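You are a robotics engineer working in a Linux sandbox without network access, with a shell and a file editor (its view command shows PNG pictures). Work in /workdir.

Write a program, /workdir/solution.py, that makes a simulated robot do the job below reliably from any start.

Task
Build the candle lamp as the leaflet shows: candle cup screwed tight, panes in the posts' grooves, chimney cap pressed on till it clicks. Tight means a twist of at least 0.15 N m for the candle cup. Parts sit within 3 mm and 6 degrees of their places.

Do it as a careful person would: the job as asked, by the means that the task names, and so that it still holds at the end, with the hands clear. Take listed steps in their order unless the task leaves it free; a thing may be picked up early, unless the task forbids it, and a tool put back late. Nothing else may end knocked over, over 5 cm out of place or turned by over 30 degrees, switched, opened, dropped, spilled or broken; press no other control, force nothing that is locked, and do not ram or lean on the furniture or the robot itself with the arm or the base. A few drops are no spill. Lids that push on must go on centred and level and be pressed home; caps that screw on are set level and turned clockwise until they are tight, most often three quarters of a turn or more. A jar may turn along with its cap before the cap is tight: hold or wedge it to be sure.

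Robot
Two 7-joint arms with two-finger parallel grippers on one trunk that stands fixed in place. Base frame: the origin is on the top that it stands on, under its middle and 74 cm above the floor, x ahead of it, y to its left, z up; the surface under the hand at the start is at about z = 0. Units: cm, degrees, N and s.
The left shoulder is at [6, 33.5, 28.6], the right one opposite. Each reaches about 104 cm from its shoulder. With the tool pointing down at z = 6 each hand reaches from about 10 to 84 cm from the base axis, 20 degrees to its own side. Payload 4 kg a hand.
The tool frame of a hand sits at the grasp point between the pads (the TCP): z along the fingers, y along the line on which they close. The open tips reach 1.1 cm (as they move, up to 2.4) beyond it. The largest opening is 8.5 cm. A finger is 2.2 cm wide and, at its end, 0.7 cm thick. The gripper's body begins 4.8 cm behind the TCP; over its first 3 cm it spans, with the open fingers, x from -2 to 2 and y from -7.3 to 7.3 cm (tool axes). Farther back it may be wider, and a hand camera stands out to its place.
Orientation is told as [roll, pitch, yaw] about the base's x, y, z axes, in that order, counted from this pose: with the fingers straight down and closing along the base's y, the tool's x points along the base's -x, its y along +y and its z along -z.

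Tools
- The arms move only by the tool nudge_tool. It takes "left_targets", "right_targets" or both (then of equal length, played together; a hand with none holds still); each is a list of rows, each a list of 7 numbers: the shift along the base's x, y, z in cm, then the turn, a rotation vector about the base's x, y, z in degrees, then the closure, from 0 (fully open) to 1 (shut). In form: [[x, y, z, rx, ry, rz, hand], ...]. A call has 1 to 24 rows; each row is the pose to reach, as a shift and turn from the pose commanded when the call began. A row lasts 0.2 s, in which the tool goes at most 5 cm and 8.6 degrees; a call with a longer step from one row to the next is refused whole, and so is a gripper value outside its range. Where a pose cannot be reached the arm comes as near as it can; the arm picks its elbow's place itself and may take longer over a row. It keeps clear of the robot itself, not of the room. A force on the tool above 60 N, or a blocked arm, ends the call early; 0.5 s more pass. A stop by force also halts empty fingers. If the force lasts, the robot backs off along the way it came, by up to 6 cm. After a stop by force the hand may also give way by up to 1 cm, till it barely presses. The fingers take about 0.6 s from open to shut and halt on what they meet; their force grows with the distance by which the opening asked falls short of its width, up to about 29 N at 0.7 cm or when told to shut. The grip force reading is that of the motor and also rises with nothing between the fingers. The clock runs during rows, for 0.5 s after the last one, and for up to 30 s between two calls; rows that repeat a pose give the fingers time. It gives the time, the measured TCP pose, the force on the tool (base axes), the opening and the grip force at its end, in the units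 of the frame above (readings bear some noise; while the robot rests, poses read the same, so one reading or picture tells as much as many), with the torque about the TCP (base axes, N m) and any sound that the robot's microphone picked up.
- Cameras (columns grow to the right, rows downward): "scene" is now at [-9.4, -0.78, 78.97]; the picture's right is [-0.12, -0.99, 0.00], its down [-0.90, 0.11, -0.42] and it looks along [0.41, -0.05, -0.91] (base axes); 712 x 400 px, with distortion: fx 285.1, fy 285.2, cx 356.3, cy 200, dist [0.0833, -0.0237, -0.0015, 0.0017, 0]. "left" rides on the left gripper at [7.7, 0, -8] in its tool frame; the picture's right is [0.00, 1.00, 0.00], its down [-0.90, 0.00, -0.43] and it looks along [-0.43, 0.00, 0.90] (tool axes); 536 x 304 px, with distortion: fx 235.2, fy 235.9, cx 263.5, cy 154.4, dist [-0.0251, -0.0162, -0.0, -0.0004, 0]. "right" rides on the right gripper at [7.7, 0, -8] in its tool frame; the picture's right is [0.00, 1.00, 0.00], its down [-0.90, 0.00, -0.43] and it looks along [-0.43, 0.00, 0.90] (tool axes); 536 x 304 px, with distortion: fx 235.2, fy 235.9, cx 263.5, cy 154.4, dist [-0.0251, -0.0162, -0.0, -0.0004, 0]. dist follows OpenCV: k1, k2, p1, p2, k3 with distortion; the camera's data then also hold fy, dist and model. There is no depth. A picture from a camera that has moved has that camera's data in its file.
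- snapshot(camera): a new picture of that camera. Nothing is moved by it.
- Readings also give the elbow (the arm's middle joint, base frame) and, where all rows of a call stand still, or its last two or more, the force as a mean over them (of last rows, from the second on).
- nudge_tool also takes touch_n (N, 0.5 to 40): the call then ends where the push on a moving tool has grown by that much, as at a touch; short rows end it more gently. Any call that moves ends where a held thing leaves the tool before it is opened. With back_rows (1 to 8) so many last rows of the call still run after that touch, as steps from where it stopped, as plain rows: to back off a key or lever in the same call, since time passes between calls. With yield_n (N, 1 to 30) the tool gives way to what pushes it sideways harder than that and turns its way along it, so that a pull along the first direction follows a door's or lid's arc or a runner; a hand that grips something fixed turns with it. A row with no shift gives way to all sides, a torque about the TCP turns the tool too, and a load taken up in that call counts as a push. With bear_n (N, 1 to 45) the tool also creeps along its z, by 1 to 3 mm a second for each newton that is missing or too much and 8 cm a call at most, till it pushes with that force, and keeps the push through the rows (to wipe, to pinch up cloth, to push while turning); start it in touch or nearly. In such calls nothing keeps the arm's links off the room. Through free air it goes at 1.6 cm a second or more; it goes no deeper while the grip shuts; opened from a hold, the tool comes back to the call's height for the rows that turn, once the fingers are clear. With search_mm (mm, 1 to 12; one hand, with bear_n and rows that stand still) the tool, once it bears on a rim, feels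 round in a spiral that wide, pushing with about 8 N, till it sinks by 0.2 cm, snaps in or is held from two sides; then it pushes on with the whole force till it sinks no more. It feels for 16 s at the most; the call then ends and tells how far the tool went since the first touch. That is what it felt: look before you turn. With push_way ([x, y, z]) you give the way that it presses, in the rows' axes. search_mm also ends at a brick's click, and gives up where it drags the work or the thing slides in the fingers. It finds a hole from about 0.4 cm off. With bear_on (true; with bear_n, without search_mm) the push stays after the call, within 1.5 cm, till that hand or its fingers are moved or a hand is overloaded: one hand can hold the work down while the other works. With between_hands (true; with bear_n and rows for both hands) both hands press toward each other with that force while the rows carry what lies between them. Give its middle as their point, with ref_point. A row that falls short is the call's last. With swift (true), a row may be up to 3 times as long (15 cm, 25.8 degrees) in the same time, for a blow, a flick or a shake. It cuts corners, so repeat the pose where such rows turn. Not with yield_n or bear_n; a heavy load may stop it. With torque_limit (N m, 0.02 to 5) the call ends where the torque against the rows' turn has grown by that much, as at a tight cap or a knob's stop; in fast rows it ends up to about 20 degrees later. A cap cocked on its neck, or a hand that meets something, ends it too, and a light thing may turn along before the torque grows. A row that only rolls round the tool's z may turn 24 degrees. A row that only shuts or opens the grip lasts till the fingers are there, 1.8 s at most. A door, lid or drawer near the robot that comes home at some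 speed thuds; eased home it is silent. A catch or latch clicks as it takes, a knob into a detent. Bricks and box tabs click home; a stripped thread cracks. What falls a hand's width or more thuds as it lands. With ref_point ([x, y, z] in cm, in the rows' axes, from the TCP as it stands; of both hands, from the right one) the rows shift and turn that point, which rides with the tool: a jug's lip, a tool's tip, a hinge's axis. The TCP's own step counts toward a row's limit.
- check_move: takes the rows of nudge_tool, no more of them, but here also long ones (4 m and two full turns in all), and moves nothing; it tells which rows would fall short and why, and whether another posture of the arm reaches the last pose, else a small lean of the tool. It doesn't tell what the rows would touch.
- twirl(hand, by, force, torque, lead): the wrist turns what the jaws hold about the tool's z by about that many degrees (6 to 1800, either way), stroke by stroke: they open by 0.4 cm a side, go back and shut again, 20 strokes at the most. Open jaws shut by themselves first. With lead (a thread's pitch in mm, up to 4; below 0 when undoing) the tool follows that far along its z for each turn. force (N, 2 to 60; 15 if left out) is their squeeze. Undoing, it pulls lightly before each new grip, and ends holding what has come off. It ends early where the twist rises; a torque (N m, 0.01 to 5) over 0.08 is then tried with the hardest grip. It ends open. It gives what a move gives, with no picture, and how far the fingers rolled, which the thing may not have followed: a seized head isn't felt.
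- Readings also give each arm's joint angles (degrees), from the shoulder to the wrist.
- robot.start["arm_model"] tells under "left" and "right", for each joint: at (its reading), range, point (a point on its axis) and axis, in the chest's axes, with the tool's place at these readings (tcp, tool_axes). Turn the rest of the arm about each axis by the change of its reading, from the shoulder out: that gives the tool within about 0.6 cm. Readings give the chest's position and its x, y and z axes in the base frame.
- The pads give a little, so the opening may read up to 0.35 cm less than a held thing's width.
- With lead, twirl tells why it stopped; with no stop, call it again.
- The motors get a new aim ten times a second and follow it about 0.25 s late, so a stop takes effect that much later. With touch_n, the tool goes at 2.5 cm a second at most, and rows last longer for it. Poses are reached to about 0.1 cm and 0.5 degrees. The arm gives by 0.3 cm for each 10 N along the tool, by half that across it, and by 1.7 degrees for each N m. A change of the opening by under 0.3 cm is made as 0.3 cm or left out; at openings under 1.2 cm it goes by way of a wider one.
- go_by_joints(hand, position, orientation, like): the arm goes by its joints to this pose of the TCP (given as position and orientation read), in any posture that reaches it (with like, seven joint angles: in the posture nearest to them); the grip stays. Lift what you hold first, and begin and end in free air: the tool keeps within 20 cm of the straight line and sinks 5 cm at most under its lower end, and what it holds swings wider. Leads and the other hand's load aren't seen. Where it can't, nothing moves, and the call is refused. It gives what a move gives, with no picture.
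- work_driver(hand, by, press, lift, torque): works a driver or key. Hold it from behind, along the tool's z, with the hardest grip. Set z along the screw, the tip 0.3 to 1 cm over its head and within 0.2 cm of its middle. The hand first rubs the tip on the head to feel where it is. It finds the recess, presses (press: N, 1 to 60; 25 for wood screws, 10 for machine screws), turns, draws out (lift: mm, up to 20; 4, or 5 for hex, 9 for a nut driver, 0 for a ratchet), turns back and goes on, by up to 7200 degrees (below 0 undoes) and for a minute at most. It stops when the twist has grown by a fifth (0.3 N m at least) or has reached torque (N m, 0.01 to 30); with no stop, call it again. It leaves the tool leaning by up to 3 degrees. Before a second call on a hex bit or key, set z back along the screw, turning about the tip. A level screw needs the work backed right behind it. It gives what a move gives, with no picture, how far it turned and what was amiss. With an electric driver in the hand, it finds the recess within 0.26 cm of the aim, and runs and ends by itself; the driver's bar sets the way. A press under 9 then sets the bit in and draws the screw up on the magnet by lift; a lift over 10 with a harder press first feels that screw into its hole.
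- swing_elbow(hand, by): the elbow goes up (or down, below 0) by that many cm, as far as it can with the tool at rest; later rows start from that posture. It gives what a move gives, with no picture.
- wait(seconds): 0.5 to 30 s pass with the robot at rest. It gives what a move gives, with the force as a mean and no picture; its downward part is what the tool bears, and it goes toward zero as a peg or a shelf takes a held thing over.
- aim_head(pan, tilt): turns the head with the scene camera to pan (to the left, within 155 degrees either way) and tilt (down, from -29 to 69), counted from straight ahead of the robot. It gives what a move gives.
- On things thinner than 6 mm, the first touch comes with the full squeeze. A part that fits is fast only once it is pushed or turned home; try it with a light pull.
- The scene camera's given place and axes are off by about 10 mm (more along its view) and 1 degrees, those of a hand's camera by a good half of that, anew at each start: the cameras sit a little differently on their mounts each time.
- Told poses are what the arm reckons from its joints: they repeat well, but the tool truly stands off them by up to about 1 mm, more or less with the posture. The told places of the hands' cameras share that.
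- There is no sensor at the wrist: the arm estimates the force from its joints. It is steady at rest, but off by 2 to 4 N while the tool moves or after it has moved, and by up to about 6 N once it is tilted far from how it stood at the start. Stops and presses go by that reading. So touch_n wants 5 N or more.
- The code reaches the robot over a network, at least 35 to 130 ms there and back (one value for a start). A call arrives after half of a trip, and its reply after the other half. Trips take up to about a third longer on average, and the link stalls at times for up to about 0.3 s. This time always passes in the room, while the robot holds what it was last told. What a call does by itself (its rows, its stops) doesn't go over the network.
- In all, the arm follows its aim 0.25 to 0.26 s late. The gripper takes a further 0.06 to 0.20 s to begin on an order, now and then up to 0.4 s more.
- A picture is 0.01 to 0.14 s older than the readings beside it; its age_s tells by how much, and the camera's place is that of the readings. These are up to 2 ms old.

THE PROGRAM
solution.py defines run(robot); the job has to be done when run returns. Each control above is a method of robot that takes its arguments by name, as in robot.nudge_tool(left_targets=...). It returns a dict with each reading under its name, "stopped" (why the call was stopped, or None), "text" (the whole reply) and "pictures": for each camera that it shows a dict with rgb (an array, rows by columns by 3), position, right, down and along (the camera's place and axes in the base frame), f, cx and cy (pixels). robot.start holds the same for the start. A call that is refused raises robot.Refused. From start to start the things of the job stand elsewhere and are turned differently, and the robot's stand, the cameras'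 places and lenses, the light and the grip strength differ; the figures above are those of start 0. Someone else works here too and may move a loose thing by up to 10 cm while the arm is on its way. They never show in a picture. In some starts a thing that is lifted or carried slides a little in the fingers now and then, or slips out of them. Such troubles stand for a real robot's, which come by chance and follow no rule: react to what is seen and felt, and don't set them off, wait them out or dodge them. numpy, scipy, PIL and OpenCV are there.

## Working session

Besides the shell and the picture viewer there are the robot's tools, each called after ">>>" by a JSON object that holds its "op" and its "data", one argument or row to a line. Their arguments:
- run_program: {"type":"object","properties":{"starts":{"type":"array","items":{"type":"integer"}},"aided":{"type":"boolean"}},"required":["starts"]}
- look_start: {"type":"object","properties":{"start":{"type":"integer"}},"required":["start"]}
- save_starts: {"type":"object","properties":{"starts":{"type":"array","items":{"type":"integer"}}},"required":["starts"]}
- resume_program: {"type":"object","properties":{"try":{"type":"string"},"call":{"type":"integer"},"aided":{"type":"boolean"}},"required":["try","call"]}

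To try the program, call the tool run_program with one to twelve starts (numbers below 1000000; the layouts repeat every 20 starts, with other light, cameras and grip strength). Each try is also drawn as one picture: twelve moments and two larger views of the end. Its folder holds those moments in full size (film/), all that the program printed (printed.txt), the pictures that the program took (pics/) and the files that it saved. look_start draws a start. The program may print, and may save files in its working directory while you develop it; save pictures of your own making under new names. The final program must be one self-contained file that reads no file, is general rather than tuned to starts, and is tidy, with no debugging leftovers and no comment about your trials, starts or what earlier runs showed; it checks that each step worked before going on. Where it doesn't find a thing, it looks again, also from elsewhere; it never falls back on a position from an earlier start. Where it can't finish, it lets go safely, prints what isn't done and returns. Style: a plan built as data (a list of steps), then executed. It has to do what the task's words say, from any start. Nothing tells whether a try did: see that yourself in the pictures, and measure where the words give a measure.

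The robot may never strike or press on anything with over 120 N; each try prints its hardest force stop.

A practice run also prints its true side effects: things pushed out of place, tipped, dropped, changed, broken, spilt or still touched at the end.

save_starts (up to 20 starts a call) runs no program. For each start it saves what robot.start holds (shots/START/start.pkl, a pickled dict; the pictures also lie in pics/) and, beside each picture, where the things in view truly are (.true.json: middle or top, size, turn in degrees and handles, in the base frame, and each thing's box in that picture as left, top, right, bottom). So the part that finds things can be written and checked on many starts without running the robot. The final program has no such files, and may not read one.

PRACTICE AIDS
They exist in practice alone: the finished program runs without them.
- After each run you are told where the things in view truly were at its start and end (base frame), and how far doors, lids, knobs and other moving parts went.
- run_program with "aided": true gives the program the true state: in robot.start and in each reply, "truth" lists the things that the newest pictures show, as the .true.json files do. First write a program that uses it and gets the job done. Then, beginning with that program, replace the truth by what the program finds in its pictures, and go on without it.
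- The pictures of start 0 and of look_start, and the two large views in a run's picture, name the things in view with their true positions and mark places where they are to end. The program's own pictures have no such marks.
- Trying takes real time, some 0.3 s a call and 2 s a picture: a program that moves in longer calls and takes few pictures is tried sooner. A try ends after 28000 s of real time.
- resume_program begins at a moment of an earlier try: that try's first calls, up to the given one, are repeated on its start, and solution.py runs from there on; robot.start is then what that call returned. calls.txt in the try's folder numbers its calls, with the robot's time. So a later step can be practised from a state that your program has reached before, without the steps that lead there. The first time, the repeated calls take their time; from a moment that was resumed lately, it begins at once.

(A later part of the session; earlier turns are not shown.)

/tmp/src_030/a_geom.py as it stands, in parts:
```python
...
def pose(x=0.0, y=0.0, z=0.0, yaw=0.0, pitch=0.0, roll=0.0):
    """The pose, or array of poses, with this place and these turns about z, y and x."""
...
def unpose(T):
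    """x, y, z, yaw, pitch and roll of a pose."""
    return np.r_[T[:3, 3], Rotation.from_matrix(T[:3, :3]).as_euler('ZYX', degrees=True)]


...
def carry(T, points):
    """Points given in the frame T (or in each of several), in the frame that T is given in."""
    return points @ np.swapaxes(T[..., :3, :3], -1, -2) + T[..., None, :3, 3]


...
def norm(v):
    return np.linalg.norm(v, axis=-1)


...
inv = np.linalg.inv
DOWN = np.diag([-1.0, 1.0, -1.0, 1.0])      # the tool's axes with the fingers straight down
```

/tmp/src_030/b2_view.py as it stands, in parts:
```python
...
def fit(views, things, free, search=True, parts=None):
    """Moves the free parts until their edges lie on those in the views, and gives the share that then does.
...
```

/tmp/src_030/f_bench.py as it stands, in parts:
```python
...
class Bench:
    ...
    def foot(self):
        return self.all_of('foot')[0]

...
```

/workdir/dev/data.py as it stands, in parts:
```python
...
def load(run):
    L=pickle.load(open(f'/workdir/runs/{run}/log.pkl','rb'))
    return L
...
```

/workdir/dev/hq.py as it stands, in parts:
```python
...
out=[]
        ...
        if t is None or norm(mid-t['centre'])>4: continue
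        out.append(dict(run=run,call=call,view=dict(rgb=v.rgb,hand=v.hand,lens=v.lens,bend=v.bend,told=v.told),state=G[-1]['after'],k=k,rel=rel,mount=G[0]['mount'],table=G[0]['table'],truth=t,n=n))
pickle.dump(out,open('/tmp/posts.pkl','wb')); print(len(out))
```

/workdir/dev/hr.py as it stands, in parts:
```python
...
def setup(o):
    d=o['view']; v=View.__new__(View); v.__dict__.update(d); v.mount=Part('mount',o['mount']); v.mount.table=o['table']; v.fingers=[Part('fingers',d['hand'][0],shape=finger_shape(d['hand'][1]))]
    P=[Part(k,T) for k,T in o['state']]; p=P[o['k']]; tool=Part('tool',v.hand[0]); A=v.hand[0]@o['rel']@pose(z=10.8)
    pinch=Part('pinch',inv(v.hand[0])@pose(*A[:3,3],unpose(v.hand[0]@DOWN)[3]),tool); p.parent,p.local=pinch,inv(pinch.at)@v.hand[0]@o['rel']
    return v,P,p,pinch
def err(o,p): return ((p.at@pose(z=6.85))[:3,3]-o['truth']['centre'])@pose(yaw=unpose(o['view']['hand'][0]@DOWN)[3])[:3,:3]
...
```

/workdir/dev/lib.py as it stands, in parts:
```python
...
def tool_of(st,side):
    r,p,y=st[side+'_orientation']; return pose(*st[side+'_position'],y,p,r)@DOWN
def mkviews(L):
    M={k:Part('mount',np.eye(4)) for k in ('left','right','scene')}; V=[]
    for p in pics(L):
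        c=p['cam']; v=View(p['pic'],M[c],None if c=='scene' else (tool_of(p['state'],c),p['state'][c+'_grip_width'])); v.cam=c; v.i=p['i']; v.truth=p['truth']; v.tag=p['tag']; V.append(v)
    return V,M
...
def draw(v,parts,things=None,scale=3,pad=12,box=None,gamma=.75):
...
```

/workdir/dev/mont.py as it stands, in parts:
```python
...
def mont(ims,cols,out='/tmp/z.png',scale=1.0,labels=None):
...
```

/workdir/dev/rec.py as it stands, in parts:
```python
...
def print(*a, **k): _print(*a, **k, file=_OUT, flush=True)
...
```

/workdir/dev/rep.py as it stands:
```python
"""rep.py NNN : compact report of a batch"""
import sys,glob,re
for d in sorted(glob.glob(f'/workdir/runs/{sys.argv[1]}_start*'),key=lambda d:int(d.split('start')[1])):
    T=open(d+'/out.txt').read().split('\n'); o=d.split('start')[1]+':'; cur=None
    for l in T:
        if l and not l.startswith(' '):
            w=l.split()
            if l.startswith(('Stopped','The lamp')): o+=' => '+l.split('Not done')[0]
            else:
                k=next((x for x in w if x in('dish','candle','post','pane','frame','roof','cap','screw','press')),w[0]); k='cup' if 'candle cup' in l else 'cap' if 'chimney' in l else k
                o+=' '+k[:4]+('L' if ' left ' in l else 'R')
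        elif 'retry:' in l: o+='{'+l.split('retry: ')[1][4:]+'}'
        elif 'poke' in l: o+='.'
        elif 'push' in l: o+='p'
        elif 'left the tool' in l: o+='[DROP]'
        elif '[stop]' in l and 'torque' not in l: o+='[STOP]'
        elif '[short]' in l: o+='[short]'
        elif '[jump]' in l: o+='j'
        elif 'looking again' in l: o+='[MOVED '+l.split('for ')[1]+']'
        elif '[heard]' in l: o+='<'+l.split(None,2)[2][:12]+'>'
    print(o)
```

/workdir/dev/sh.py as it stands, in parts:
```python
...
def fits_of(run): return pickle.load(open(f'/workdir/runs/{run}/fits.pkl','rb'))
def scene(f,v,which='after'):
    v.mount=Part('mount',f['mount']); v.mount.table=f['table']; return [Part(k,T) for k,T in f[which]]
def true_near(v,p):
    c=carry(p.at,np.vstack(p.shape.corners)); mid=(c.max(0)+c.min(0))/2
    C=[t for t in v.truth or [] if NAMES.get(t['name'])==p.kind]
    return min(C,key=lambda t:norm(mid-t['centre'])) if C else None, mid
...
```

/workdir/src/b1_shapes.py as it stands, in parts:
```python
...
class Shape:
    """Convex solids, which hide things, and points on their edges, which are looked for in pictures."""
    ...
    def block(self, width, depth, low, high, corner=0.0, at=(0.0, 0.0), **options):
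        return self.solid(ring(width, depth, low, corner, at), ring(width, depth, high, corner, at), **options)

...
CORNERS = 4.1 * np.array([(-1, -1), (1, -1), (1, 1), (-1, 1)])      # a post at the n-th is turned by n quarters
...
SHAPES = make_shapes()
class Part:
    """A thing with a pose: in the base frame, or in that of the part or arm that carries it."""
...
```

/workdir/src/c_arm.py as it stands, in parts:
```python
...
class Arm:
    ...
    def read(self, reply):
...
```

```bash
cd /workdir && python3 dev/rep.py 030
```

```text
29: dishL.p cupL. screL candL. postL. postL.. postL. postL. paneL. paneR. paneL. paneL. framL. roofR..... capL. presL<snap> => The lamp is built.
30: dishR. cupR. screR candR. postR. postR. postR. postL. paneR. paneR. paneR. paneR. framR. roofR. capR. presR<snap> => The lamp is built.
38: dishR. cupR.... screR candR. postR............. postR. postR.. postL. paneR. paneR. paneR. paneR. framR. roofR. capR. presR<snap> => The lamp is built.
41:[short]j dishR. cupR. screR candL[short]j. postL.. postL. postL. postL.. paneL. paneL. paneL. paneL. framL. roofL. capR. presR<snap> => The lamp is built.
42: dishR. cupR. screL candL. postL. postL.. postL. postL.. paneR. paneL. paneL. paneL. framL. roofL[DROP]{roof slipped out} roofL. capR. presR<snap> => The lamp is built.
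44: dishR. cupR. screL candR... postL..p postL. postL. postL. paneL. paneL. paneL. paneL. framL. roofR. capR. presR<snap> => The lamp is built.
45: dishR[DROP]{dish slipped out} dishR. cupL. screR candR. postL... postL. postR.. postR. paneL. paneL. paneL. paneL. framL. roofL. capR. presR<snap> => The lamp is built.
46: dishL{fingers miss the dish} dishL[MOVED dish]{dish has moved} dishL. cupL. screL candL. postL. postL. postL. postL. paneL. paneR. paneL. paneL. framL. roofR. capL. presL<snap> => The lamp is built.
48: dishR. cupL[DROP]{cup slipped out} cupL. screL candL. postL. postL. postL. postL. paneR. paneL. paneL. paneL. framL. roofR.p capL. presL<snap> => The lamp is built.
52: dishL. cupR. screL candR. postL. postL.. postL. postL.. paneL. paneR.. paneL. paneL. framL. roofR[DROP]{roof slipped out} roofR{fingers miss the roof} roofR[MOVED roof]{roof has moved} roofR. capL.. presL<snap> => The lamp is built.
53: dishR. cupR. screR candR... postR. postR. postR. postR. paneR...............................{pane does not go in} paneR. paneR. paneR. paneR. framR. roofR. capR. presR<snap> => The lamp is built.
57: dishL. cupL. screL candL. postL. postL. postL. postL. paneL. paneL. paneR. paneL. framL. roofR. capR. presR<snap> => The lamp is built.
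```

```bash
cd /workdir && grep -A95 '^pane 1' runs/030_start53/out.txt | cut -c1-110 | head -120; echo; grep -A45 '^post 1' runs/030_start38/out.txt | cut -c1-100; grep -A18 '^roof' runs/030_start29/out.txt
```

```text
pane 1 in the grooves right 1.3 [ 23.77 -52.87  11.13 -89.78   0.     0.78] 411.0
   sight pane rack 0.57 [ 0.01 -0.    0.03]
   grip 0.28
   sight foot 0.68 [-0.    0.02 -0.29]
   in hand pane 0.49 0 [-0.   -0.01 -0.  ] 0.4
   poke [0.06 0.01 2.84] [-1.6 -0.4  5. ]
     aim [0. 0.] got [0.05 0.04]
   poke [ 0.06 -0.01  2.83] [-2.4 -1.4  3.7]
     aim [-0.05 -0.02] got [0. 0.]
   poke [0.03 0.05 2.83] [-0.7 -1.3  3.4]
     aim [-0.07 -0.02] got [-0.06  0.05]
   poke [ 0.02 -0.01  2.82] [-2.5  1.3  3.8]
     aim [-0.03 -0.07] got [-0.02 -0.06]
   sight foot 0.67 [-0.04  0.02 -0.29]
   in hand pane 0.53 0 [-0.   -0.01  0.  ] 0.3
   poke [0.01 0.01 2.81] [-2.3 -0.4  3.7]
     aim [ 0.04 -0.07] got [ 0.03 -0.03]
   poke [ 0.03 -0.01  2.82] [-0.7 -0.2  3.4]
     aim [-0.1  -0.05] got [-0.07 -0.05]
   poke [-0.01  0.    2.82] [-1.4 -0.1  5.1]
     aim [ 0.08 -0.09] got [ 0.06 -0.06]
   poke [ 0.01 -0.03  2.79] [-1.6 -1.3  3.6]
     aim [-0.04  0.05] got [-0.04  0.05]
   sight foot 0.66 [-0.01 -0.02 -0.16]
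   in hand pane 0.57 0 [-0.01 -0.04  0.  ] 0.6
   poke [-0.01 -0.01  2.79] [-0.2  1.8  3.7]
     aim [ 0.1  -0.01] got [0.08 0.01]
   poke [ 0.08 -0.01  2.79] [0.5 0.1 2. ]
     aim [-0.15 -0.01] got [-0.06  0.01]
   poke [-0.02 -0.03  2.8 ] [-0.6 -0.1  4.5]
     aim [0.   0.12] got [-0.03  0.1 ]
   poke [ 0.04 -0.01  2.78] [-1.5 -0.1  4.6]
     aim [-0.17 -0.  ] got [-0.15  0.02]
   sight foot 0.7 [-0.08  0.02 -0.35]
   in hand pane 0.51 0 [ 0.01  0.05 -0.  ] 0.5
   poke [-0.02  0.02  2.82] [-4.6  0.5  4.6]
     aim [ 0.14 -0.06] got [ 0.04 -0.02]
   poke [-0.03  0.    2.8 ] [-3.6 -0.3  3.7]
     aim [ 0.17 -0.04] got [ 0.07 -0.03]
   poke [ 0.   -0.01  2.8 ] [-0.9 -0.6  4.3]
     aim [ 0.   -0.16] got [-0.01 -0.15]
   poke [ 0.02 -0.01  2.79] [-2.2  1.5  4. ]
     aim [0.08 0.1 ] got [0.08 0.09]
   sight foot 0.69 [ 0.06 -0.01  0.28]
   in hand pane 0.59 0 [-0.02 -0.09  0.  ] 0.8
   poke [0.02 0.01 2.78] [ 1.4 -1.5  3. ]
     aim [0. 0.] got [ 0.02 -0.  ]
   poke [0.05 0.01 2.76] [ 1.5 -1.6  3.6]
     aim [-0.05  0.  ] got [ 0.02 -0.01]
   poke [0.06 0.02 2.78] [ 0.1 -1.5  4. ]
     aim [-0.09  0.02] got [-0.03  0.04]
   poke [ 0.03 -0.01  2.78] [-1.3  0.5  2.9]
     aim [-0.1  -0.04] got [-0.08 -0.05]
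   sight foot 0.71 [-0.12  0.04 -0.56]
   in hand pane 0.57 0 [0.01 0.02 0.  ] 0.0
   poke [0.01 0.01 2.77] [-1.1  0.7  4.2]
     aim [-0.01 -0.06] got [-0.01 -0.05]
   poke [-0.04 -0.    2.74] [-2.8  0.8  4.2]
     aim [ 0.07 -0.  ] got [ 0.03 -0.01]
   poke [-0.07  0.02  2.75] [-1.6  1.1  4.6]
     aim [ 0.1  -0.02] got [0.03 0.  ]
   poke [-0.03 -0.    2.78] [-3.2  2.   3.7]
     aim [ 0.13 -0.04] got [ 0.07 -0.04]
   sight foot 0.68 [ 0.05 -0.02  0.25]
   in hand pane 0.56 0 [-0.01 -0.05 -0.  ] 0.0
   poke [ 0.16 -0.   14.08] [-0.3 -0.3  0. ]
     aim [-0.08  0.06] got [0.07 0.05]
   poke [ 0.04 -0.   14.08] [-0.5  0.4  1. ]
     aim [ 0.07 -0.  ] got [ 0.11 -0.01]
   poke [ 0.07 -0.01 14.07] [ 0.3 -0.6  1.2]
     aim [ 0.1  -0.02] got [ 0.18 -0.01]
   poke [ 0.05  0.02 14.08] [-0.8  0.4  1.1]
     aim [-0.05  0.  ] got [-0.01  0.03]
   putting back: the pane does not go in
   sight pane rack 0.49 [ 0.03 -0.04  0.06]
   in hand pane 0.57 0 [-0.11 -0.   -0.  ] 0.2
   poke [ 0.06 -0.1   3.69] [-0.8 -1.5  2.4]
     aim [0. 0.] got [ 0.11 -0.22]
   poke [-0.01 -0.03  3.71] [-1.4  0.6  4.4]
     aim [-0.05  0.11] got [-0.08  0.08]
   poke [0.02 0.02 2.15] [-0.7  2.7  5.6]
     aim [-0.    0.06] got [0.   0.12]
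   sight pane rack 0.47 [-0.02  0.02  0.08]
   retry: the pane does not go in
pane 1 in the grooves right 4.7 [ 23.81 -53.13  11.08  90.66 -24.    -0.85] 797.8
   sight pane rack 0.6 [-0.04  0.08 -0.14]
   grip 0.33
   sight foot 0.74 [-0.04  0.   -0.15]
   in hand pane 0.7 0 [ 0.01  0.03 -0.  ] 0.1
   poke [ 0.05  0.   -0.01] [ 0.8 -0.2  4.7]
     aim [0. 0.] got [ 0.05 -0.02]
   sight foot 0.69 [-0.02 -0.02  0.12]
   placed 0.9 [ 0.   -0.    0.1   0.    1.42 -0.1 ]
pane 2 in the grooves right 1.8 [ 38.76 -52.77  11.13  90.24   0.    -1.  ] 837.0
   sight pane rack 0.61 [-0.   -0.04  0.03]
   grip 0.28
   sight foot 0.67 [ 0.04 -0.03  0.07]
   in hand pane 0.66 0 [-0.01  0.    0.  ] 0.1
   poke [ 0.06 -0.05 -0.01] [-1.2  0.8  3.8]
     aim [0. 0.] got [ 0.05 -0.07]
   sight foot 0.65 [ 0.01 -0.    0.11]
   placed 0.89 [-0.   -0.02  0.04  0.   -0.45  0.  ]
pane 3 in the grooves right 4.4 [ 33.75 -52.82  11.13  90.14   0.    -1.03] 870.0
   sight pane rack 0.61 [ 0.02 -0.01  0.05]
   grip 0.28
   sight foot 0.62 [-0.01  0.02 -0.09]
   in hand pane 0.71 0 [ 0.    0.02 -0.  ] 0.0
   poke [ 0.03 -0.01 -0.02] [-0.9 -0.5  3.9]
     aim [0. 0.] got [ 0.03 -0.04]
   sight foot 0.55 [0.01 0.   0.12]
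   placed 0.83 [ 0.   -0.41  0.01  0.    0.06 -2.14]
pane 4 in the grooves right 0.0 [ 29.15 -52.85  11.13  90.29   0.     1.3 ] 902.5
   sight pane rack 0.61 [-0.02  0.   -0.15]
   grip 0.28
   sight foot 0.52 [-0.03 -0.03  0.19]
   in hand pane 0.71 0 [-0.06  0.02  0.  ] 0.0
   poke [ 0.03 -0.03  0.01] [-1.   0.9  4.9]
     aim [0. 0.] got [ 0.02 -0.02]
   sight foot 0.48 [ 0.01 -0.03  0.03]
   placed 0.82 [ 0.   -0.   -0.08 -0.   -0.18  0.11]

post 1 in the foot right 5.2 [ 12.98 -26.38  12.55 -91.82 -32.     0.  ] 291.0
   sight post rack 0.77 [-0.02  0.   -0.  ]
   grooves [0.35 0.15 0.07 0.09] [4, 0, 2, 6]
   grip 1.79
   sight foot 0.86 [-0.11  0.06 -0.11]
   in hand post 0.67 0 [0.33 0.03 0.02] 1.7
   poke [ 0.02 -0.03  1.1 ] [ 0.2 -1.2  2.7]
     aim [0. 0.] got [ 0.06 -0.02]
   poke [0.   0.02 1.09] [-0.2 -0.6  2.5]
     aim [-0.07  0.01] got [-0.03  0.04]
   poke [ 0.04 -0.05  1.1 ] [-0.4 -0.5  2.5]
     aim [-0.07 -0.05] got [-0.   -0.08]
   poke [ 0.02 -0.03  1.1 ] [-0.1 -1.   2.5]
     aim [-0.1  -0.02] got [-0.04 -0.03]
   sight foot 0.88 [-0.01  0.02  0.18]
   in hand post 0.66 0 [-0.33  0.01  0.06] 1.7
   poke [ 0.01 -0.02  1.08] [ 0.  -1.1  3. ]
     aim [0.02 0.04] got [0.06 0.04]
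   poke [ 0.05 -0.01  1.07] [ 0.5 -0.9  2.8]
     aim [-0.18  0.  ] got [-0.1   0.01]
   poke [ 0.03 -0.02  1.09] [-0.5 -0.1  3. ]
     aim [0.11 0.  ] got [ 0.18 -0.01]
   poke [ 0.03 -0.04  1.06] [ 0.  -0.5  2.6]
     aim [-0.23 -0.04] got [-0.16 -0.06]
   sight foot 0.86 [ 0.02 -0.02 -0.02]
   in hand post 0.68 0 [ 0.01 -0.02 -0.01] 0.0
   poke [0.05 0.01 1.09] [ 0.3 -1.6  2.4]
     aim [-0.25  0.06] got [-0.21  0.09]
   poke [-0.   -0.01  1.07] [ 0.2 -1.6  2.2]
     aim [ 0.05 -0.06] got [ 0.04 -0.06]
   poke [ 0.01 -0.01  1.07] [-0.5 -0.2  2.5]
     aim [0.07 0.08] got [0.04 0.11]
   poke [0.01 0.04 1.09] [0.2 0.4 1.4]
     aim [0.1  0.06] got [0.11 0.11]
   sight foot 0.86 [ 0.02 -0.01 -0.12]
   in hand post 0.74 0 [ 0.49  0.04 -0.08] 2.5
   poke [ 0.06  0.02 -0.03] [ 0.3 -1.1  1.9]
     aim [ 0.1  -0.07] got [ 0.18 -0.06]
   sight foot 0.7 [-0.01 -0.02 -0.17]
   in hand post 0.73 0 [-0.32 -0.04  0.09] 1.7
   above seat [ 0.   -0.07  0.02]
   placed 0.84 [ 0.03  0.03  0.    0.   -0.1   0.26]
post 2 in the foot right 0.0 [ 28.06 -22.99  12.63  88.33   0.     0.  ] 391.7
   sight post rack 0.72 [0.07 0.04 0.07]
   grooves [0.25 0.26 0.06 0.08] [2, 2, 6, 2]
   grip 1.79
roof on the frame right 0.0 [38.48 16.88  6.45  2.38  0.    0.  ] 571.3
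   sight roof 0.59 [-0.13 -0.09 -0.28]
   grip 3.0
   held 0.65 [-0.02 -0.01]
   sight foot 0.83 [-0.06  0.01 -0.11]
   in hand roof 0.58 0.59 [0. 0. 0.] 0.0
   poke [-0.1   0.04  1.1 ] [ 0.1 -0.2  1.7]
     aim [0. 0.] got [-0.11  0.07]
   poke [-0.1   0.04  1.01] [-1.   0.4  1.9]
     aim [ 0.06 -0.04] got [-0.06  0.01]
   poke [-0.15  0.04  1.  ] [-0.9  0.4  2.9]
     aim [ 0.1  -0.06] got [-0.07 -0.01]
   poke [-0.11  0.07  0.99] [-0.1  0.8  1.9]
     aim [ 0.12 -0.08] got [-0.03 -0.01]
   sight foot 0.79 [-0.03  0.02  0.19]
   in hand roof 0.4 0.64 [-0.05  0.12 -0.34] 1.2
   poke [-0.06  0.07 -0.01] [-0.7  0.8  2. ]
     aim [ 0.02 -0.06] got [-0.05  0.05]
   placed 0.54 [-0.01  0.01  0.01  0.11 -0.11  0.48]
```

```bash
cd /workdir && for s in 42 45 48 52; do grep -B4 -A14 'left the tool' runs/030_start$s/out.txt | cut -c1-200; echo; done; grep -A16 '^drip' runs/030_start46/out.txt | head -24; cat dev/calls.py
```

```text
roof on the frame left 0.2 [39.41 27.46  6.45 25.25  0.    0.  ] 595.5
   sight roof 0.51 [0.08 0.05 0.1 ]
   grip 3.0
   held 0.45 [0.02 0.  ]
   [stop] 313 stopped in row 3 (left hand): the held thing left the tool; the commanded pose is now the measured one
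   retry: the roof slipped out
roof on the frame left 0.2 [39.41 27.46  6.45 25.25  0.    0.  ] 610.3
   sight roof 0.49 [0.01 0.07 0.32]
   grip 3.0
   held 0.44 [0.01 0.04]
   sight foot 0.74 [0.05 0.11 0.08]
   in hand roof 0.7 0.7 [0. 0. 0.] 0.0
   poke [ 0.02 -0.02  0.  ] [-0.6  1.2  4.8]
     aim [0. 0.] got [ 0.02 -0.04]
   placed 0.55 [ 0.01  0.02 -0.04  0.04 -0.13  0.46]
chimney cap on the roof right 4.1 [  12.69    0.78    2.55 -140.    -16.      0.  ] 631.6
   sight cap 0.86 [-0.05 -0.02  0.  ]
   grip 4.35
   held 0.72 [0.03 0.02]

drip dish over the stud right 1.4 [22.09 35.47  2.33 60.    0.    0.  ] 161.6
   sight dish 0.65 [0.05 0.07 0.  ]
   grip 4.4
   held 0.6 [ 0.05 -0.07]
   [stop] 73 stopped in row 3 (right hand): the held thing left the tool; the commanded pose is now the measured one
   retry: the dish slipped out
drip dish over the stud right 1.4 [22.09 35.47  2.33 60.    0.    0.  ] 203.1
   sight dish 0.58 [0.12 0.02 0.  ]
   grip 4.37
   held 0.59 [ 0.05 -0.09]
   sight foot 0.76 [-0.01  0.01  0.03]
   in hand dish 0.87 0.88 [0. 0. 0.] 0.0
   poke [ 0.04  0.   -0.04] [ 0.8 -0.8  3.6]
     aim [0. 0.] got [0.05 0.  ]
   sight foot 0.66 [ 0.02 -0.07  0.04]
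   placed 0.78 [-0.08 -0.15  0.19  0.   -2.71  4.96]
candle cup on the stud left 0.6 [  38.87  -13.83    3.68 -160.      0.      0.  ] 234.1
   sight cup 0.74 [-0.06  0.03  0.  ]
   grip 2.67

candle cup on the stud left 0.8 [ 15.93 -19.4    3.66 -20.    -8.    -0.  ] 94.0
   sight cup 0.82 [-0.08 -0.06  0.  ]
   grip 2.67
   held 0.92 [0.03 0.01]
   [stop] 54 stopped in row 3 (left hand): the held thing left the tool; the commanded pose is now the measured one
   retry: the cup slipped out
candle cup on the stud left 0.8 [ 15.93 -19.4    3.66 -20.    -8.    -0.  ] 115.3
   sight cup 0.8 [-0.09 -0.09  0.  ]
   grip 2.67
   held 0.89 [0.04 0.  ]
   sight foot 0.81 [ 0.02 -0.04 -0.03]
   in hand cup 0.81 0.81 [0. 0. 0.] 0.0
   poke [ 0.01 -0.03  0.02] [-0.2  2.   2.5]
     aim [0. 0.] got [ 0.01 -0.04]
   sight foot 0.82 [-0.03 -0.02  0.05]
   placed 0.65 [ 0.02  0.05  0.01  0.   -0.72  0.98]
screw left 22 [  30.12   -7.7     6.18 -132.76    0.      0.  ] 136.9
   sight foot 0.85 [ 0.    0.01 -0.07]
   grip 2.64

roof on the frame right 0.0 [37.5  17.78  6.45  3.75  0.    0.  ] 608.1
   sight roof 0.63 [-0.07  0.   -0.  ]
   grip 3.01
   held 0.58 [-0.02  0.02]
   [stop] 325 stopped in row 3 (right hand): the held thing left the tool; the commanded pose is now the measured one
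   retry: the roof slipped out
roof on the frame right 0.0 [37.5  17.78  6.45  3.75  0.    0.  ] 629.3
   sight roof 0.62 [-0.07 -0.71 -0.26]
   grip 0.0
   retry: the fingers miss the roof
roof on the frame right 0.0 [37.47 17.07  6.45  3.49  0.    0.  ] 638.0
   sight roof 0.15 [-0.04 -0.97  1.17]
  looking again for roof
   true up False [-0.02  0.2  -0.02] [-0.05 -0.09  0.13]
   true up True [-0.02  0.2  -0.01] [-0.05 -0.09  0.23]
  found roof [30.81 15.64] 0.75 0.55
   retry: the roof has moved
roof on the frame right 0.0 [30.81 15.64  6.45  4.63  0.    0.  ] 660.7
   sight roof 0.53 [-0.06 -0.09 -0.23]

drip dish over the stud left 0.0 [44.39 -1.09  2.33 20.    0.    0.  ] 67.5
   sight dish 0.84 [-0.1   0.07  0.  ]
   grip 0.0
   retry: the fingers miss the dish
drip dish over the stud left 0.0 [44.29 -1.02  2.33 20.    0.    0.  ] 98.6
   sight dish 0.0 [0.13 0.09 0.  ]
  looking again for dish
  found dish [43.9  -8.96] 0.87 0.64
   retry: the dish has moved
drip dish over the stud left 0.0 [43.9  -8.96  2.33  0.    0.    0.  ] 119.7
   sight dish 0.84 [-0.15  0.02  0.  ]
   grip 4.48
   held 0.81 [ 0.01 -0.01]
   sight foot 0.83 [-0.04  0.06 -0.09]
   in hand dish 0.71 0.73 [0. 0. 0.] 0.0
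   poke [-0.01 -0.02 -0.01] [0.8 1.  2.2]
     aim [0. 0.] got [-0.01 -0.02]
   sight foot 0.78 [0.02 0.01 0.08]
   placed 0.57 [ 0.06  0.02 -0.17  0.   -1.56 -0.33]
candle cup on the stud left 0.0 [35.77 -5.19  3.68  0.    0.    0.  ] 152.2
   sight cup 0.92 [-0.07 -0.01  0.  ]
   grip 2.6
   held 0.88 [ 0.02 -0.01]
   sight foot 0.74 [0.01 0.04 0.07]
"""calls.py run a b : calls a..b"""
from lib import *
L=load(sys.argv[1]); a,b=map(int,sys.argv[2:4])
for i in range(a,min(b+1,len(L))):
    e=L[i]; r=e['reply']; k=e.get('args',{}); side='left' if 'left_targets' in k or k.get('hand')=='left' or k.get('camera')=='left' else 'right'
    rows=k.get(side+'_targets'); o={x:y for x,y in k.items() if 'targets' not in x}
    if e['kind']=='snapshot': print(i,'snap',side); continue
    print(i,e['kind'][:6],side[0],rows and len(rows),rows and np.array(rows[-1]),o,'->',np.array(r[side+'_position']),np.array(r[side+'_orientation']),'F',np.array(r[side+'_contact_force']),'w',r[side+'_grip_width'],(r['stopped'] or '')[:70],e['tag'][:8])
```

```bash
cd /workdir && python3 - <<'E'
import glob,re,collections
for kind,key in (('pane','pane'),('candle','candle in'),('dish','drip'),('cup','candle cup on'),('frame','top frame'),('roof','roof'),('cap','chimney cap on')):
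    print('==',kind); n=0
    for d in sorted(glob.glob('runs/02[2-9]_start*')+glob.glob('runs/030*')):
        try: T=open(d+'/out.txt').read().split('\n')
        except: continue
        cur=None; S=[]
        for l in T:
            if l and not l.startswith(' '): cur=[] if l.startswith(key) else None; S+=[cur]*(cur is not None)
            elif cur is not None and l.strip().startswith('poke'):
                m=re.findall(r'-?\d+\.\d*',l.split(']')[0]); cur.append(float(m[2]))
        for s in S:
            n+=1
            if s and (len(s)>1 or abs(s[-1])>.2) and (kind!='pane' or any(.2<abs(h)<11.2 or h>11.9 for h in s)): print(d[5:],s[:14])
    print('of',n)
E
```

```text
== pane
022_start0 [0.28]
022_start2 [0.49]
022_start4 [0.98]
022_start6 [0.52]
024_start27 [3.02, 3.03, 2.99, 3.0, 3.0, 3.0, 2.99, 2.98, 4.97, 3.22, 3.23, 3.21, 4.22, 4.25]
024_start29 [11.98, 0.46]
024_start30 [11.48, 11.54, 1.03]
024_start30 [0.96, 1.26, 11.51, 2.77, 1.42]
024_start30 [11.51, 11.52, 11.48, -0.0, 11.52, 11.52, 0.01, 0.01, 12.57, -0.01, 0.01, 0.01, 2.09, 2.11]
024_start30 [12.58, 12.61, 11.54, 0.01, 0.03, 11.71, 0.38, 0.38, 0.38, 0.79, 0.76]
024_start30 [12.58, 12.59, 12.59, 12.55, 12.59, 12.57, 12.57, 12.57, 12.57, 12.58, 12.58, 12.56, 12.55, 12.57]
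024_start30 [-0.06, -0.04, -0.02, -0.02, -0.01, -0.01, 0.56, 2.0, 2.13, 0.52]
024_start30 [-0.01, -0.02, -0.0, 0.02, 0.42, 0.42, 0.41, 0.41, 1.77, 1.77, 1.77, 1.77]
024_start32 [11.98, 11.98, 11.98, 0.48]
024_start37 [0.62]
029_start23 [0.43]
029_start27 [11.9, 0.41]
030_start29 [0.24]
030_start53 [2.84, 2.83, 2.83, 2.82, 2.81, 2.82, 2.82, 2.79, 2.79, 2.79, 2.8, 2.78, 2.82, 2.8]
of 137
== candle
022_start0 [1.39, -0.0]
022_start10 [1.4, 1.36, 1.4, 1.41, 1.38, 1.39, 1.41, 0.0]
022_start13 [1.42, 1.16, 1.4, 1.39, 1.38, 1.29, 1.4, 1.39, 1.39, 1.39, 0.01]
022_start19 [1.27, 1.37, 1.33, 1.31, -0.02]
022_start6 [1.32, 1.41, 1.29, 1.31, 1.38, 1.31, 1.37, -0.01]
024_start27 [1.35, 1.39, 1.31, 1.35, -0.01]
024_start29 [1.28, -0.0]
024_start30 [1.36, 1.35, 1.35, 1.35, -0.05]
024_start31 [1.26, 1.25, -0.01]
024_start32 [1.26, 1.29, -0.04]
024_start35 [1.31, 1.4, -0.0]
029_start27 [1.29, -0.03]
029_start30 [1.31, 1.33, -0.04]
029_start38 [1.31, -0.02]
030_start44 [1.28, 1.34, 0.0]
030_start53 [1.29, 1.31, -0.04]
of 39
== dish
022_start0 [0.54]
030_start29 [0.43]
of 66
== cup
024_start31 [0.78, 0.79, 0.8, 0.78, 0.79, 0.78, 0.79, -0.03]
028_start38 [0.79, 0.78, -0.02]
030_start38 [0.75, 0.8, 0.81, -0.02]
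of 57
== frame
022_start19 [0.09, 0.08, 0.1]
022_start19 [1.08, -0.03, 1.04, -0.01, 0.49]
024_start29 [1.1, -0.04]
of 34
== roof
022_start4 [0.29]
024_start37 [0.87, 0.8, 0.82, 0.8, 0.79, 0.81, 0.83, 0.9, 0.8, 0.81, 0.78, 0.8, 0.87, 0.94]
030_start29 [1.1, 1.01, 1.0, 0.99, -0.01]
030_start48 [0.21]
of 35
== cap
022_start19 [1.01, 0.12]
024_start29 [0.98, 0.86, 0.1]
029_start31 [0.69, 0.8, 0.01]
029_start38 [0.91, 0.92, 0.93, 0.14]
030_start52 [0.94, 0.11]
of 30
```

```bash
cd /workdir/dev && cat > al2.py <<'E'
from sh import *
ims=[];lab=[]
for run,tag,n in (('030_start53','pane 1',1),('030_start53','pane 2',1),('030_start53','pane 3',1),('030_start44','pane 2',1),('030_start53','candle in',1),('030_start44','candle in',1),('030_start57','candle in',1),('030_start48','candle in',1)):
    L=load(run); V,M=mkviews(L); V={v.i:v for v in V}; F=[f for f in fits_of(run) if tag in f['tag'] and f['free']==['pinch']]
    calls=sorted({f['call'] for f in F}); call=calls[n-1]; G=[f for f in F if f['call']==call]; v=V[call]
    f=G[0]; P=scene(f,v); k=f['moved'][0]; t,mid=true_near(v,P[k]); print(run,call,mid,t['centre'],t['tilt'])
    ims.append(draw(v,[P[k]],P,scale=3,box=(205,60,325,304))); lab.append(call)
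mont(ims,4,labels=lab)
E
python3 al2.py
```

```text
030_start53 241 [ 34.94 -41.71  23.39] [34.9, -41.6, 20.6] 1
030_start53 407 [ 39.61 -38.69  23.48] [39.6, -38.7, 23.5] 0
030_start53 424 [ 36.87 -33.76  23.47] [36.9, -33.7, 23.5] 0
030_start44 239 [30.85 -2.43 23.43] [30.9, -2.4, 23.5] 1
030_start53 163 [ 35.91 -37.7    9.41] [36.0, -37.7, 9.6] 0
030_start44 139 [26.78 -3.12  9.51] [26.7, -3.1, 9.6] 0
030_start57 124 [29.39 -8.39  9.37] [29.3, -8.4, 9.6] 0
030_start48 152 [30.14 -7.64  9.32] [30.1, -7.6, 9.6] 0
```

View /tmp/z.png

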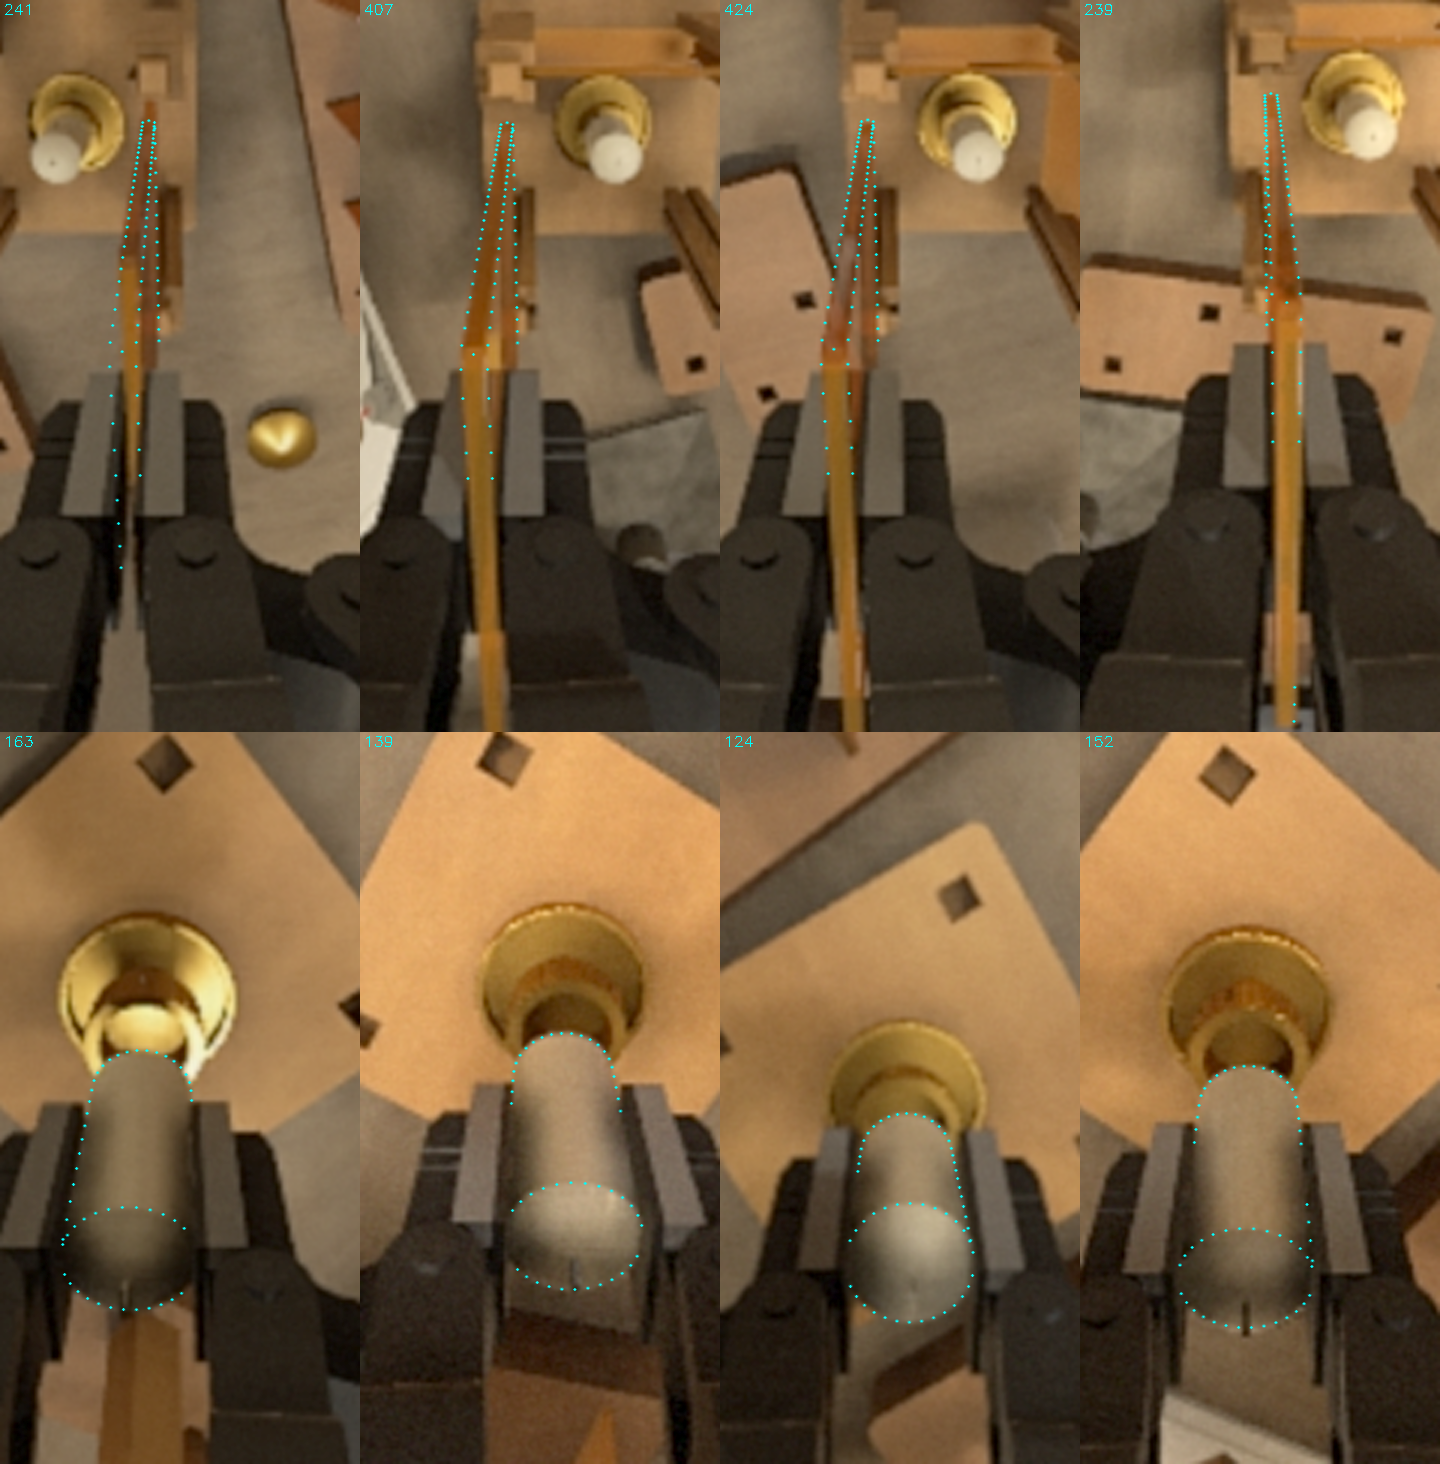

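```bash
cd /workdir/dev && cat > al3.py <<'E'
from sh import *
ims=[];lab=[]
run=sys.argv[1]; tag=sys.argv[2]
L=load(run); V,M=mkviews(L); V={v.i:v for v in V}; F=[f for f in fits_of(run) if tag in f['tag'] and f['free']==['pinch']]
for call in sorted({f['call'] for f in F})[:5]:
    G=[f for f in F if f['call']==call]; v=V[call]; print(call,[round(f['share'],2) for f in G])
    f=max(G,key=lambda f:f['share']+.08*(f is G[0])); P=scene(f,v); k=[i for i,(a,b) in enumerate(zip(f['before'],f['after'])) if a[0]=='post' and norm((a[1]-b[1])[:3,3])>1e-6][0]
    t,mid=true_near(v,P[k]); print('   ',mid,t['centre'],t['tilt'],t['yaw'],unpose(P[k].at)[3:])
    ims.append(draw(v,[Part('post ends',P[k].at)],P,scale=4,box=(225,130,305,304))); lab.append(call)
mont(ims,5,labels=lab)
E
python3 al3.py 030_start38 'post 1'
```

```text
174 [0.67, 0.48, 0.69, 0.47, 0.46, 0.29, 0.25]
    [ 22.81 -40.76  11.97] [22.7, -40.8, 12.0] 0 3.0 [ 2.55 -1.77 -0.09]
189 [0.66, 0.43, 0.6, 0.5, 0.46, 0.36, 0.29]
    [ 22.49 -40.72  12.05] [22.5, -40.8, 12.0] 1 3.0 [2.55 1.49 0.08]
204 [0.68, 0.45, 0.6, 0.45, 0.46, 0.33, 0.34]
    [ 22.58 -40.75  12.  ] [22.6, -40.8, 12.0] 0 3.0 [ 2.55 -0.16 -0.08]
219 [0.74, 0.48, 0.62, 0.47, 0.49, 0.32, 0.34]
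    [ 22.78 -40.73  11.9 ] [22.6, -40.8, 12.0] 0 3.0 [ 2.54 -2.26  0.08]
223 [0.73, 0.42, 0.68, 0.4, 0.4, 0.3, 0.3]
    [ 22.65 -40.78   7.72] [22.6, -40.8, 7.8] 1 3.0 [ 2.55  0.7  -0.08]
```

View /tmp/z.png

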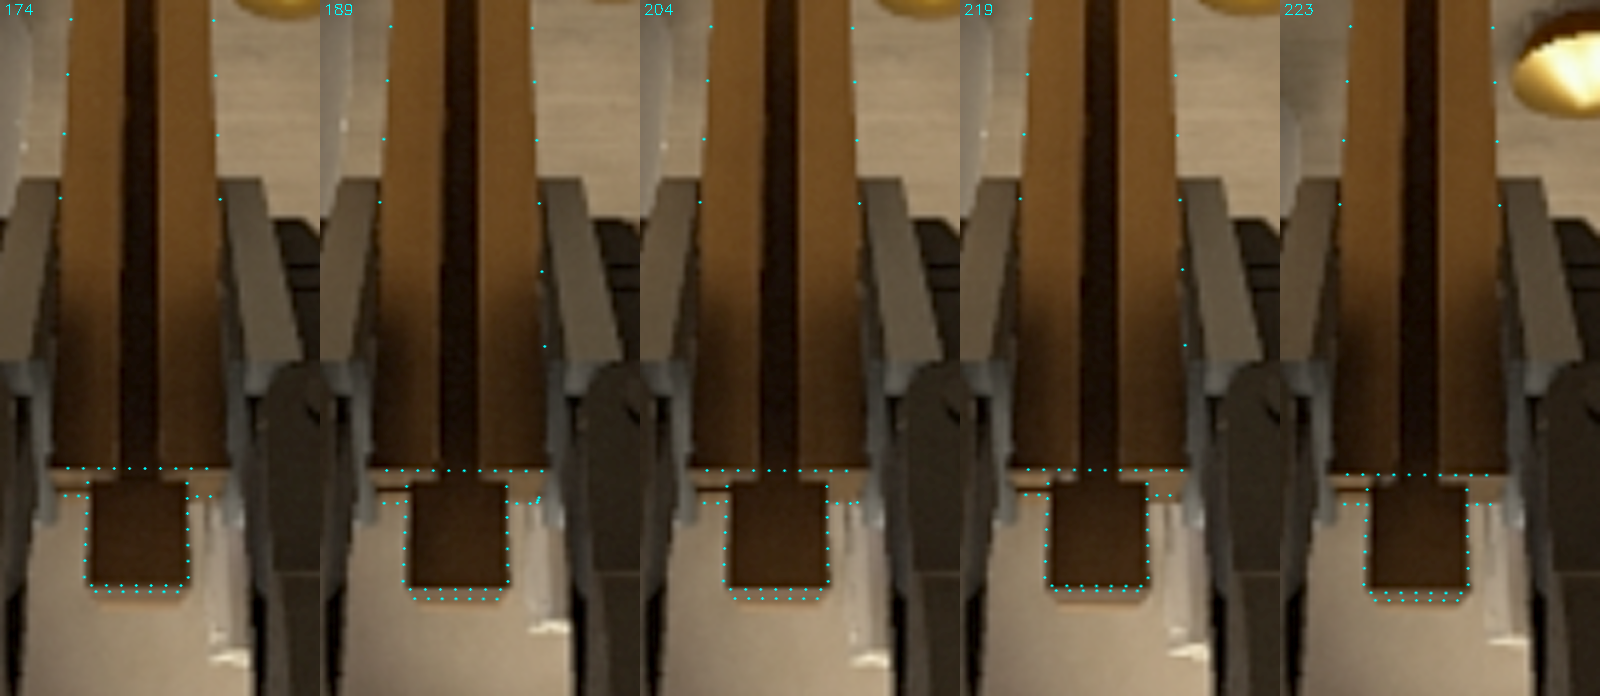

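```bash
cd /workdir/dev && python3 - <<'E'
s=open('hq.py').read()
s=s.replace("        out.append(dict(run=run,call=call,","""        side=v.cam; j=call+1; K=[]; cur=None
        while j<len(L) and L[j]['kind']!='snapshot' and abs(L[j]['reply'][side+'_grip_width']-v.hand[1])<.3:
            a=L[j]['args']
            if a.get('touch_n') in (6,7,9): cur=tool_of(L[j]['reply'],side)
            elif cur is not None and a.get(side+'_targets') and a[side+'_targets'][-1][2]>.3: K.append(cur); cur=None
            j+=1
        if cur is not None: K.append(cur)
        if not any(f['free']==['foot'] for f in G): K=[]
        out.append(dict(pokes=K,run=run,call=call,""")
open('hq.py','w').write(s)
E
python3 hq.py 022 023 024 026 029 030 && cat > hu.py <<'E'
from hr import *
from scipy.stats import norm as N
from scipy.optimize import minimize
def loglik(D):
    D=np.array(D)
    def nll(q):
        w,sx,sy,bx,by=q; f=lambda d,s:N.cdf((w-d)/abs(s))-N.cdf((-w-d)/abs(s)); p=np.clip(f(D[:,0]-bx,sx)*f(D[:,1]-by,sy),.003,.997)
        return -np.where(D[:,2]>0,np.log(p),np.log(1-p)).sum()
    r=minimize(nll,[.08,.05,.05,0,0],method='Nelder-Mead',options=dict(maxiter=3000)); return 'n %d in %d nll %.1f %s'%(len(D),D[:,2].sum(),r.fun,r.x.round(3).tolist())
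def lean(o): return unpose(o['view']['hand'][0]@DOWN)[4]
Q=[o for o in O if o['pokes'] and o['truth']['tilt']<3.5 and o['truth']['centre'][2]>9.5]
def start(o):
    v,P,p,pinch=S=setup(o); e=err(o,p)[2]
    if abs(e)>.3: pinch.local=pinch.local@pose(z=-e)
    return S
def score(f,Q=Q,show=False):
    D=[];X=[]
    for o in Q:
        v,P,p,pinch=start(o); f(v,P,p,pinch); foot=[q for q in P if q.kind=='foot'][0]; S=carry(foot.at,np.c_[CORNERS,np.zeros(4)])
        for T in o['pokes']:
            b=(T@inv(v.hand[0])@p.at)[:3,3]; r=(b-S[norm((S-b)[:,:2]).argmin()])@pose(yaw=unpose(T@DOWN)[3])[:3,:3]
            ok=o['truth']['centre'][2]-6.85+T[2,3]-v.hand[0][2,3]<1.5; D.append([r[0],r[1],ok])
            if ok: X.append([r[0],r[1],lean(o)])
    X=np.array(X); L=abs(X[:,2])>10
    return loglik(D)+' | in: upright sd %s max %.2f; leaned n %d %s'%(X[~L,:2].std(0).round(3).tolist(),abs(X[~L,0]).max(),L.sum(),X[L,0].round(2).tolist())
E0=SHAPES['post ends']
def part(p,s): return [Part('e',np.eye(4),p,shape=s)]
def joint(d): return lambda v,P,p,pinch: fit([v],P,{pinch:[0,.03,.25,0,d,0]},parts=part(p,E0))
TOP=Shape(.15).block(1.8,1.8,1.1,12.6,edges='high').block(1,1,12.6,13.6,edges='high side')
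LOW=Shape(.1).block(1.8,1.8,1.1,12.6,edges='low')
def two(d,search=True):
    def f(v,P,p,pinch):
        fit([v],P,{pinch:[0,.03,.25,0,1,0]},parts=part(p,E0)); u=unpose(inv(setup_local[0])@pinch.local) if 0 else None
    def g(v,P,p,pinch):
        l=pinch.local; fit([v],P,{pinch:[0,.03,.25,0,1,0]},parts=part(p,E0)); u=unpose(inv(l)@pinch.local)
        pinch.local=l@pose(0,u[1],u[2]); fit([v],P,{pinch:[0,0,.05,0,0,0]},parts=part(p,TOP),search=False); fit([v],P,{pinch:[0,0,0,0,d,0]},parts=part(p,LOW),search=search)
    return g
if __name__=='__main__':
    print(len(Q),sorted({round(lean(o)) for o in Q}))
    C={'none':lambda *a:0,'joint1':joint(1),'joint.4':joint(.4),'joint.2':joint(.2),'two1':two(1),'two.4':two(.4)}
    for k in sys.argv[1:]: print(k,score(C[k]),flush=True)
E
(python3 hu.py none joint1 two1 & python3 hu.py joint.4 joint.2 two.4; wait)
```

```text
325
179 [-34, -32, -16, -8, -4, -3, -2, -1, 0, 1, 8, 9, 16, 32]
none n 373 in 143 nll 196.5 [0.109, 0.111, 0.048, 0.036, -0.017] | in: upright sd [0.07, 0.043] max 0.24; leaned n 8 [0.05, -0.04, -0.11, 0.0, 0.04, 0.16, 0.18, 0.01]
179 [-34, -32, -16, -8, -4, -3, -2, -1, 0, 1, 8, 9, 16, 32]
joint.4 n 373 in 143 nll 159.0 [0.089, 0.072, 0.026, 0.01, -0.012] | in: upright sd [0.054, 0.041] max 0.18; leaned n 8 [0.06, 0.03, 0.0, 0.02, -0.0, 0.03, 0.15, -0.02]
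joint1 n 373 in 143 nll 166.7 [0.087, 0.071, 0.028, 0.006, -0.012] | in: upright sd [0.055, 0.041] max 0.18; leaned n 8 [0.06, 0.03, 0.0, 0.02, -0.01, 0.03, -0.32, -0.01]
joint.2 n 373 in 143 nll 160.0 [0.088, 0.072, 0.026, 0.01, -0.012] | in: upright sd [0.054, 0.041] max 0.17; leaned n 8 [0.06, 0.03, -0.01, 0.02, -0.01, 0.04, 0.15, -0.01]
two1 n 373 in 143 nll 166.1 [0.09, 0.075, 0.026, 0.008, -0.013] | in: upright sd [0.056, 0.041] max 0.19; leaned n 8 [0.07, 0.04, -0.39, 0.01, -0.0, -0.01, 0.13, -0.09]
two.4 n 373 in 143 nll 162.1 [0.09, 0.073, 0.027, 0.007, -0.013] | in: upright sd [0.056, 0.041] max 0.19; leaned n 8 [0.07, 0.04, -0.39, 0.01, -0.01, -0.01, 0.13, -0.08]
```

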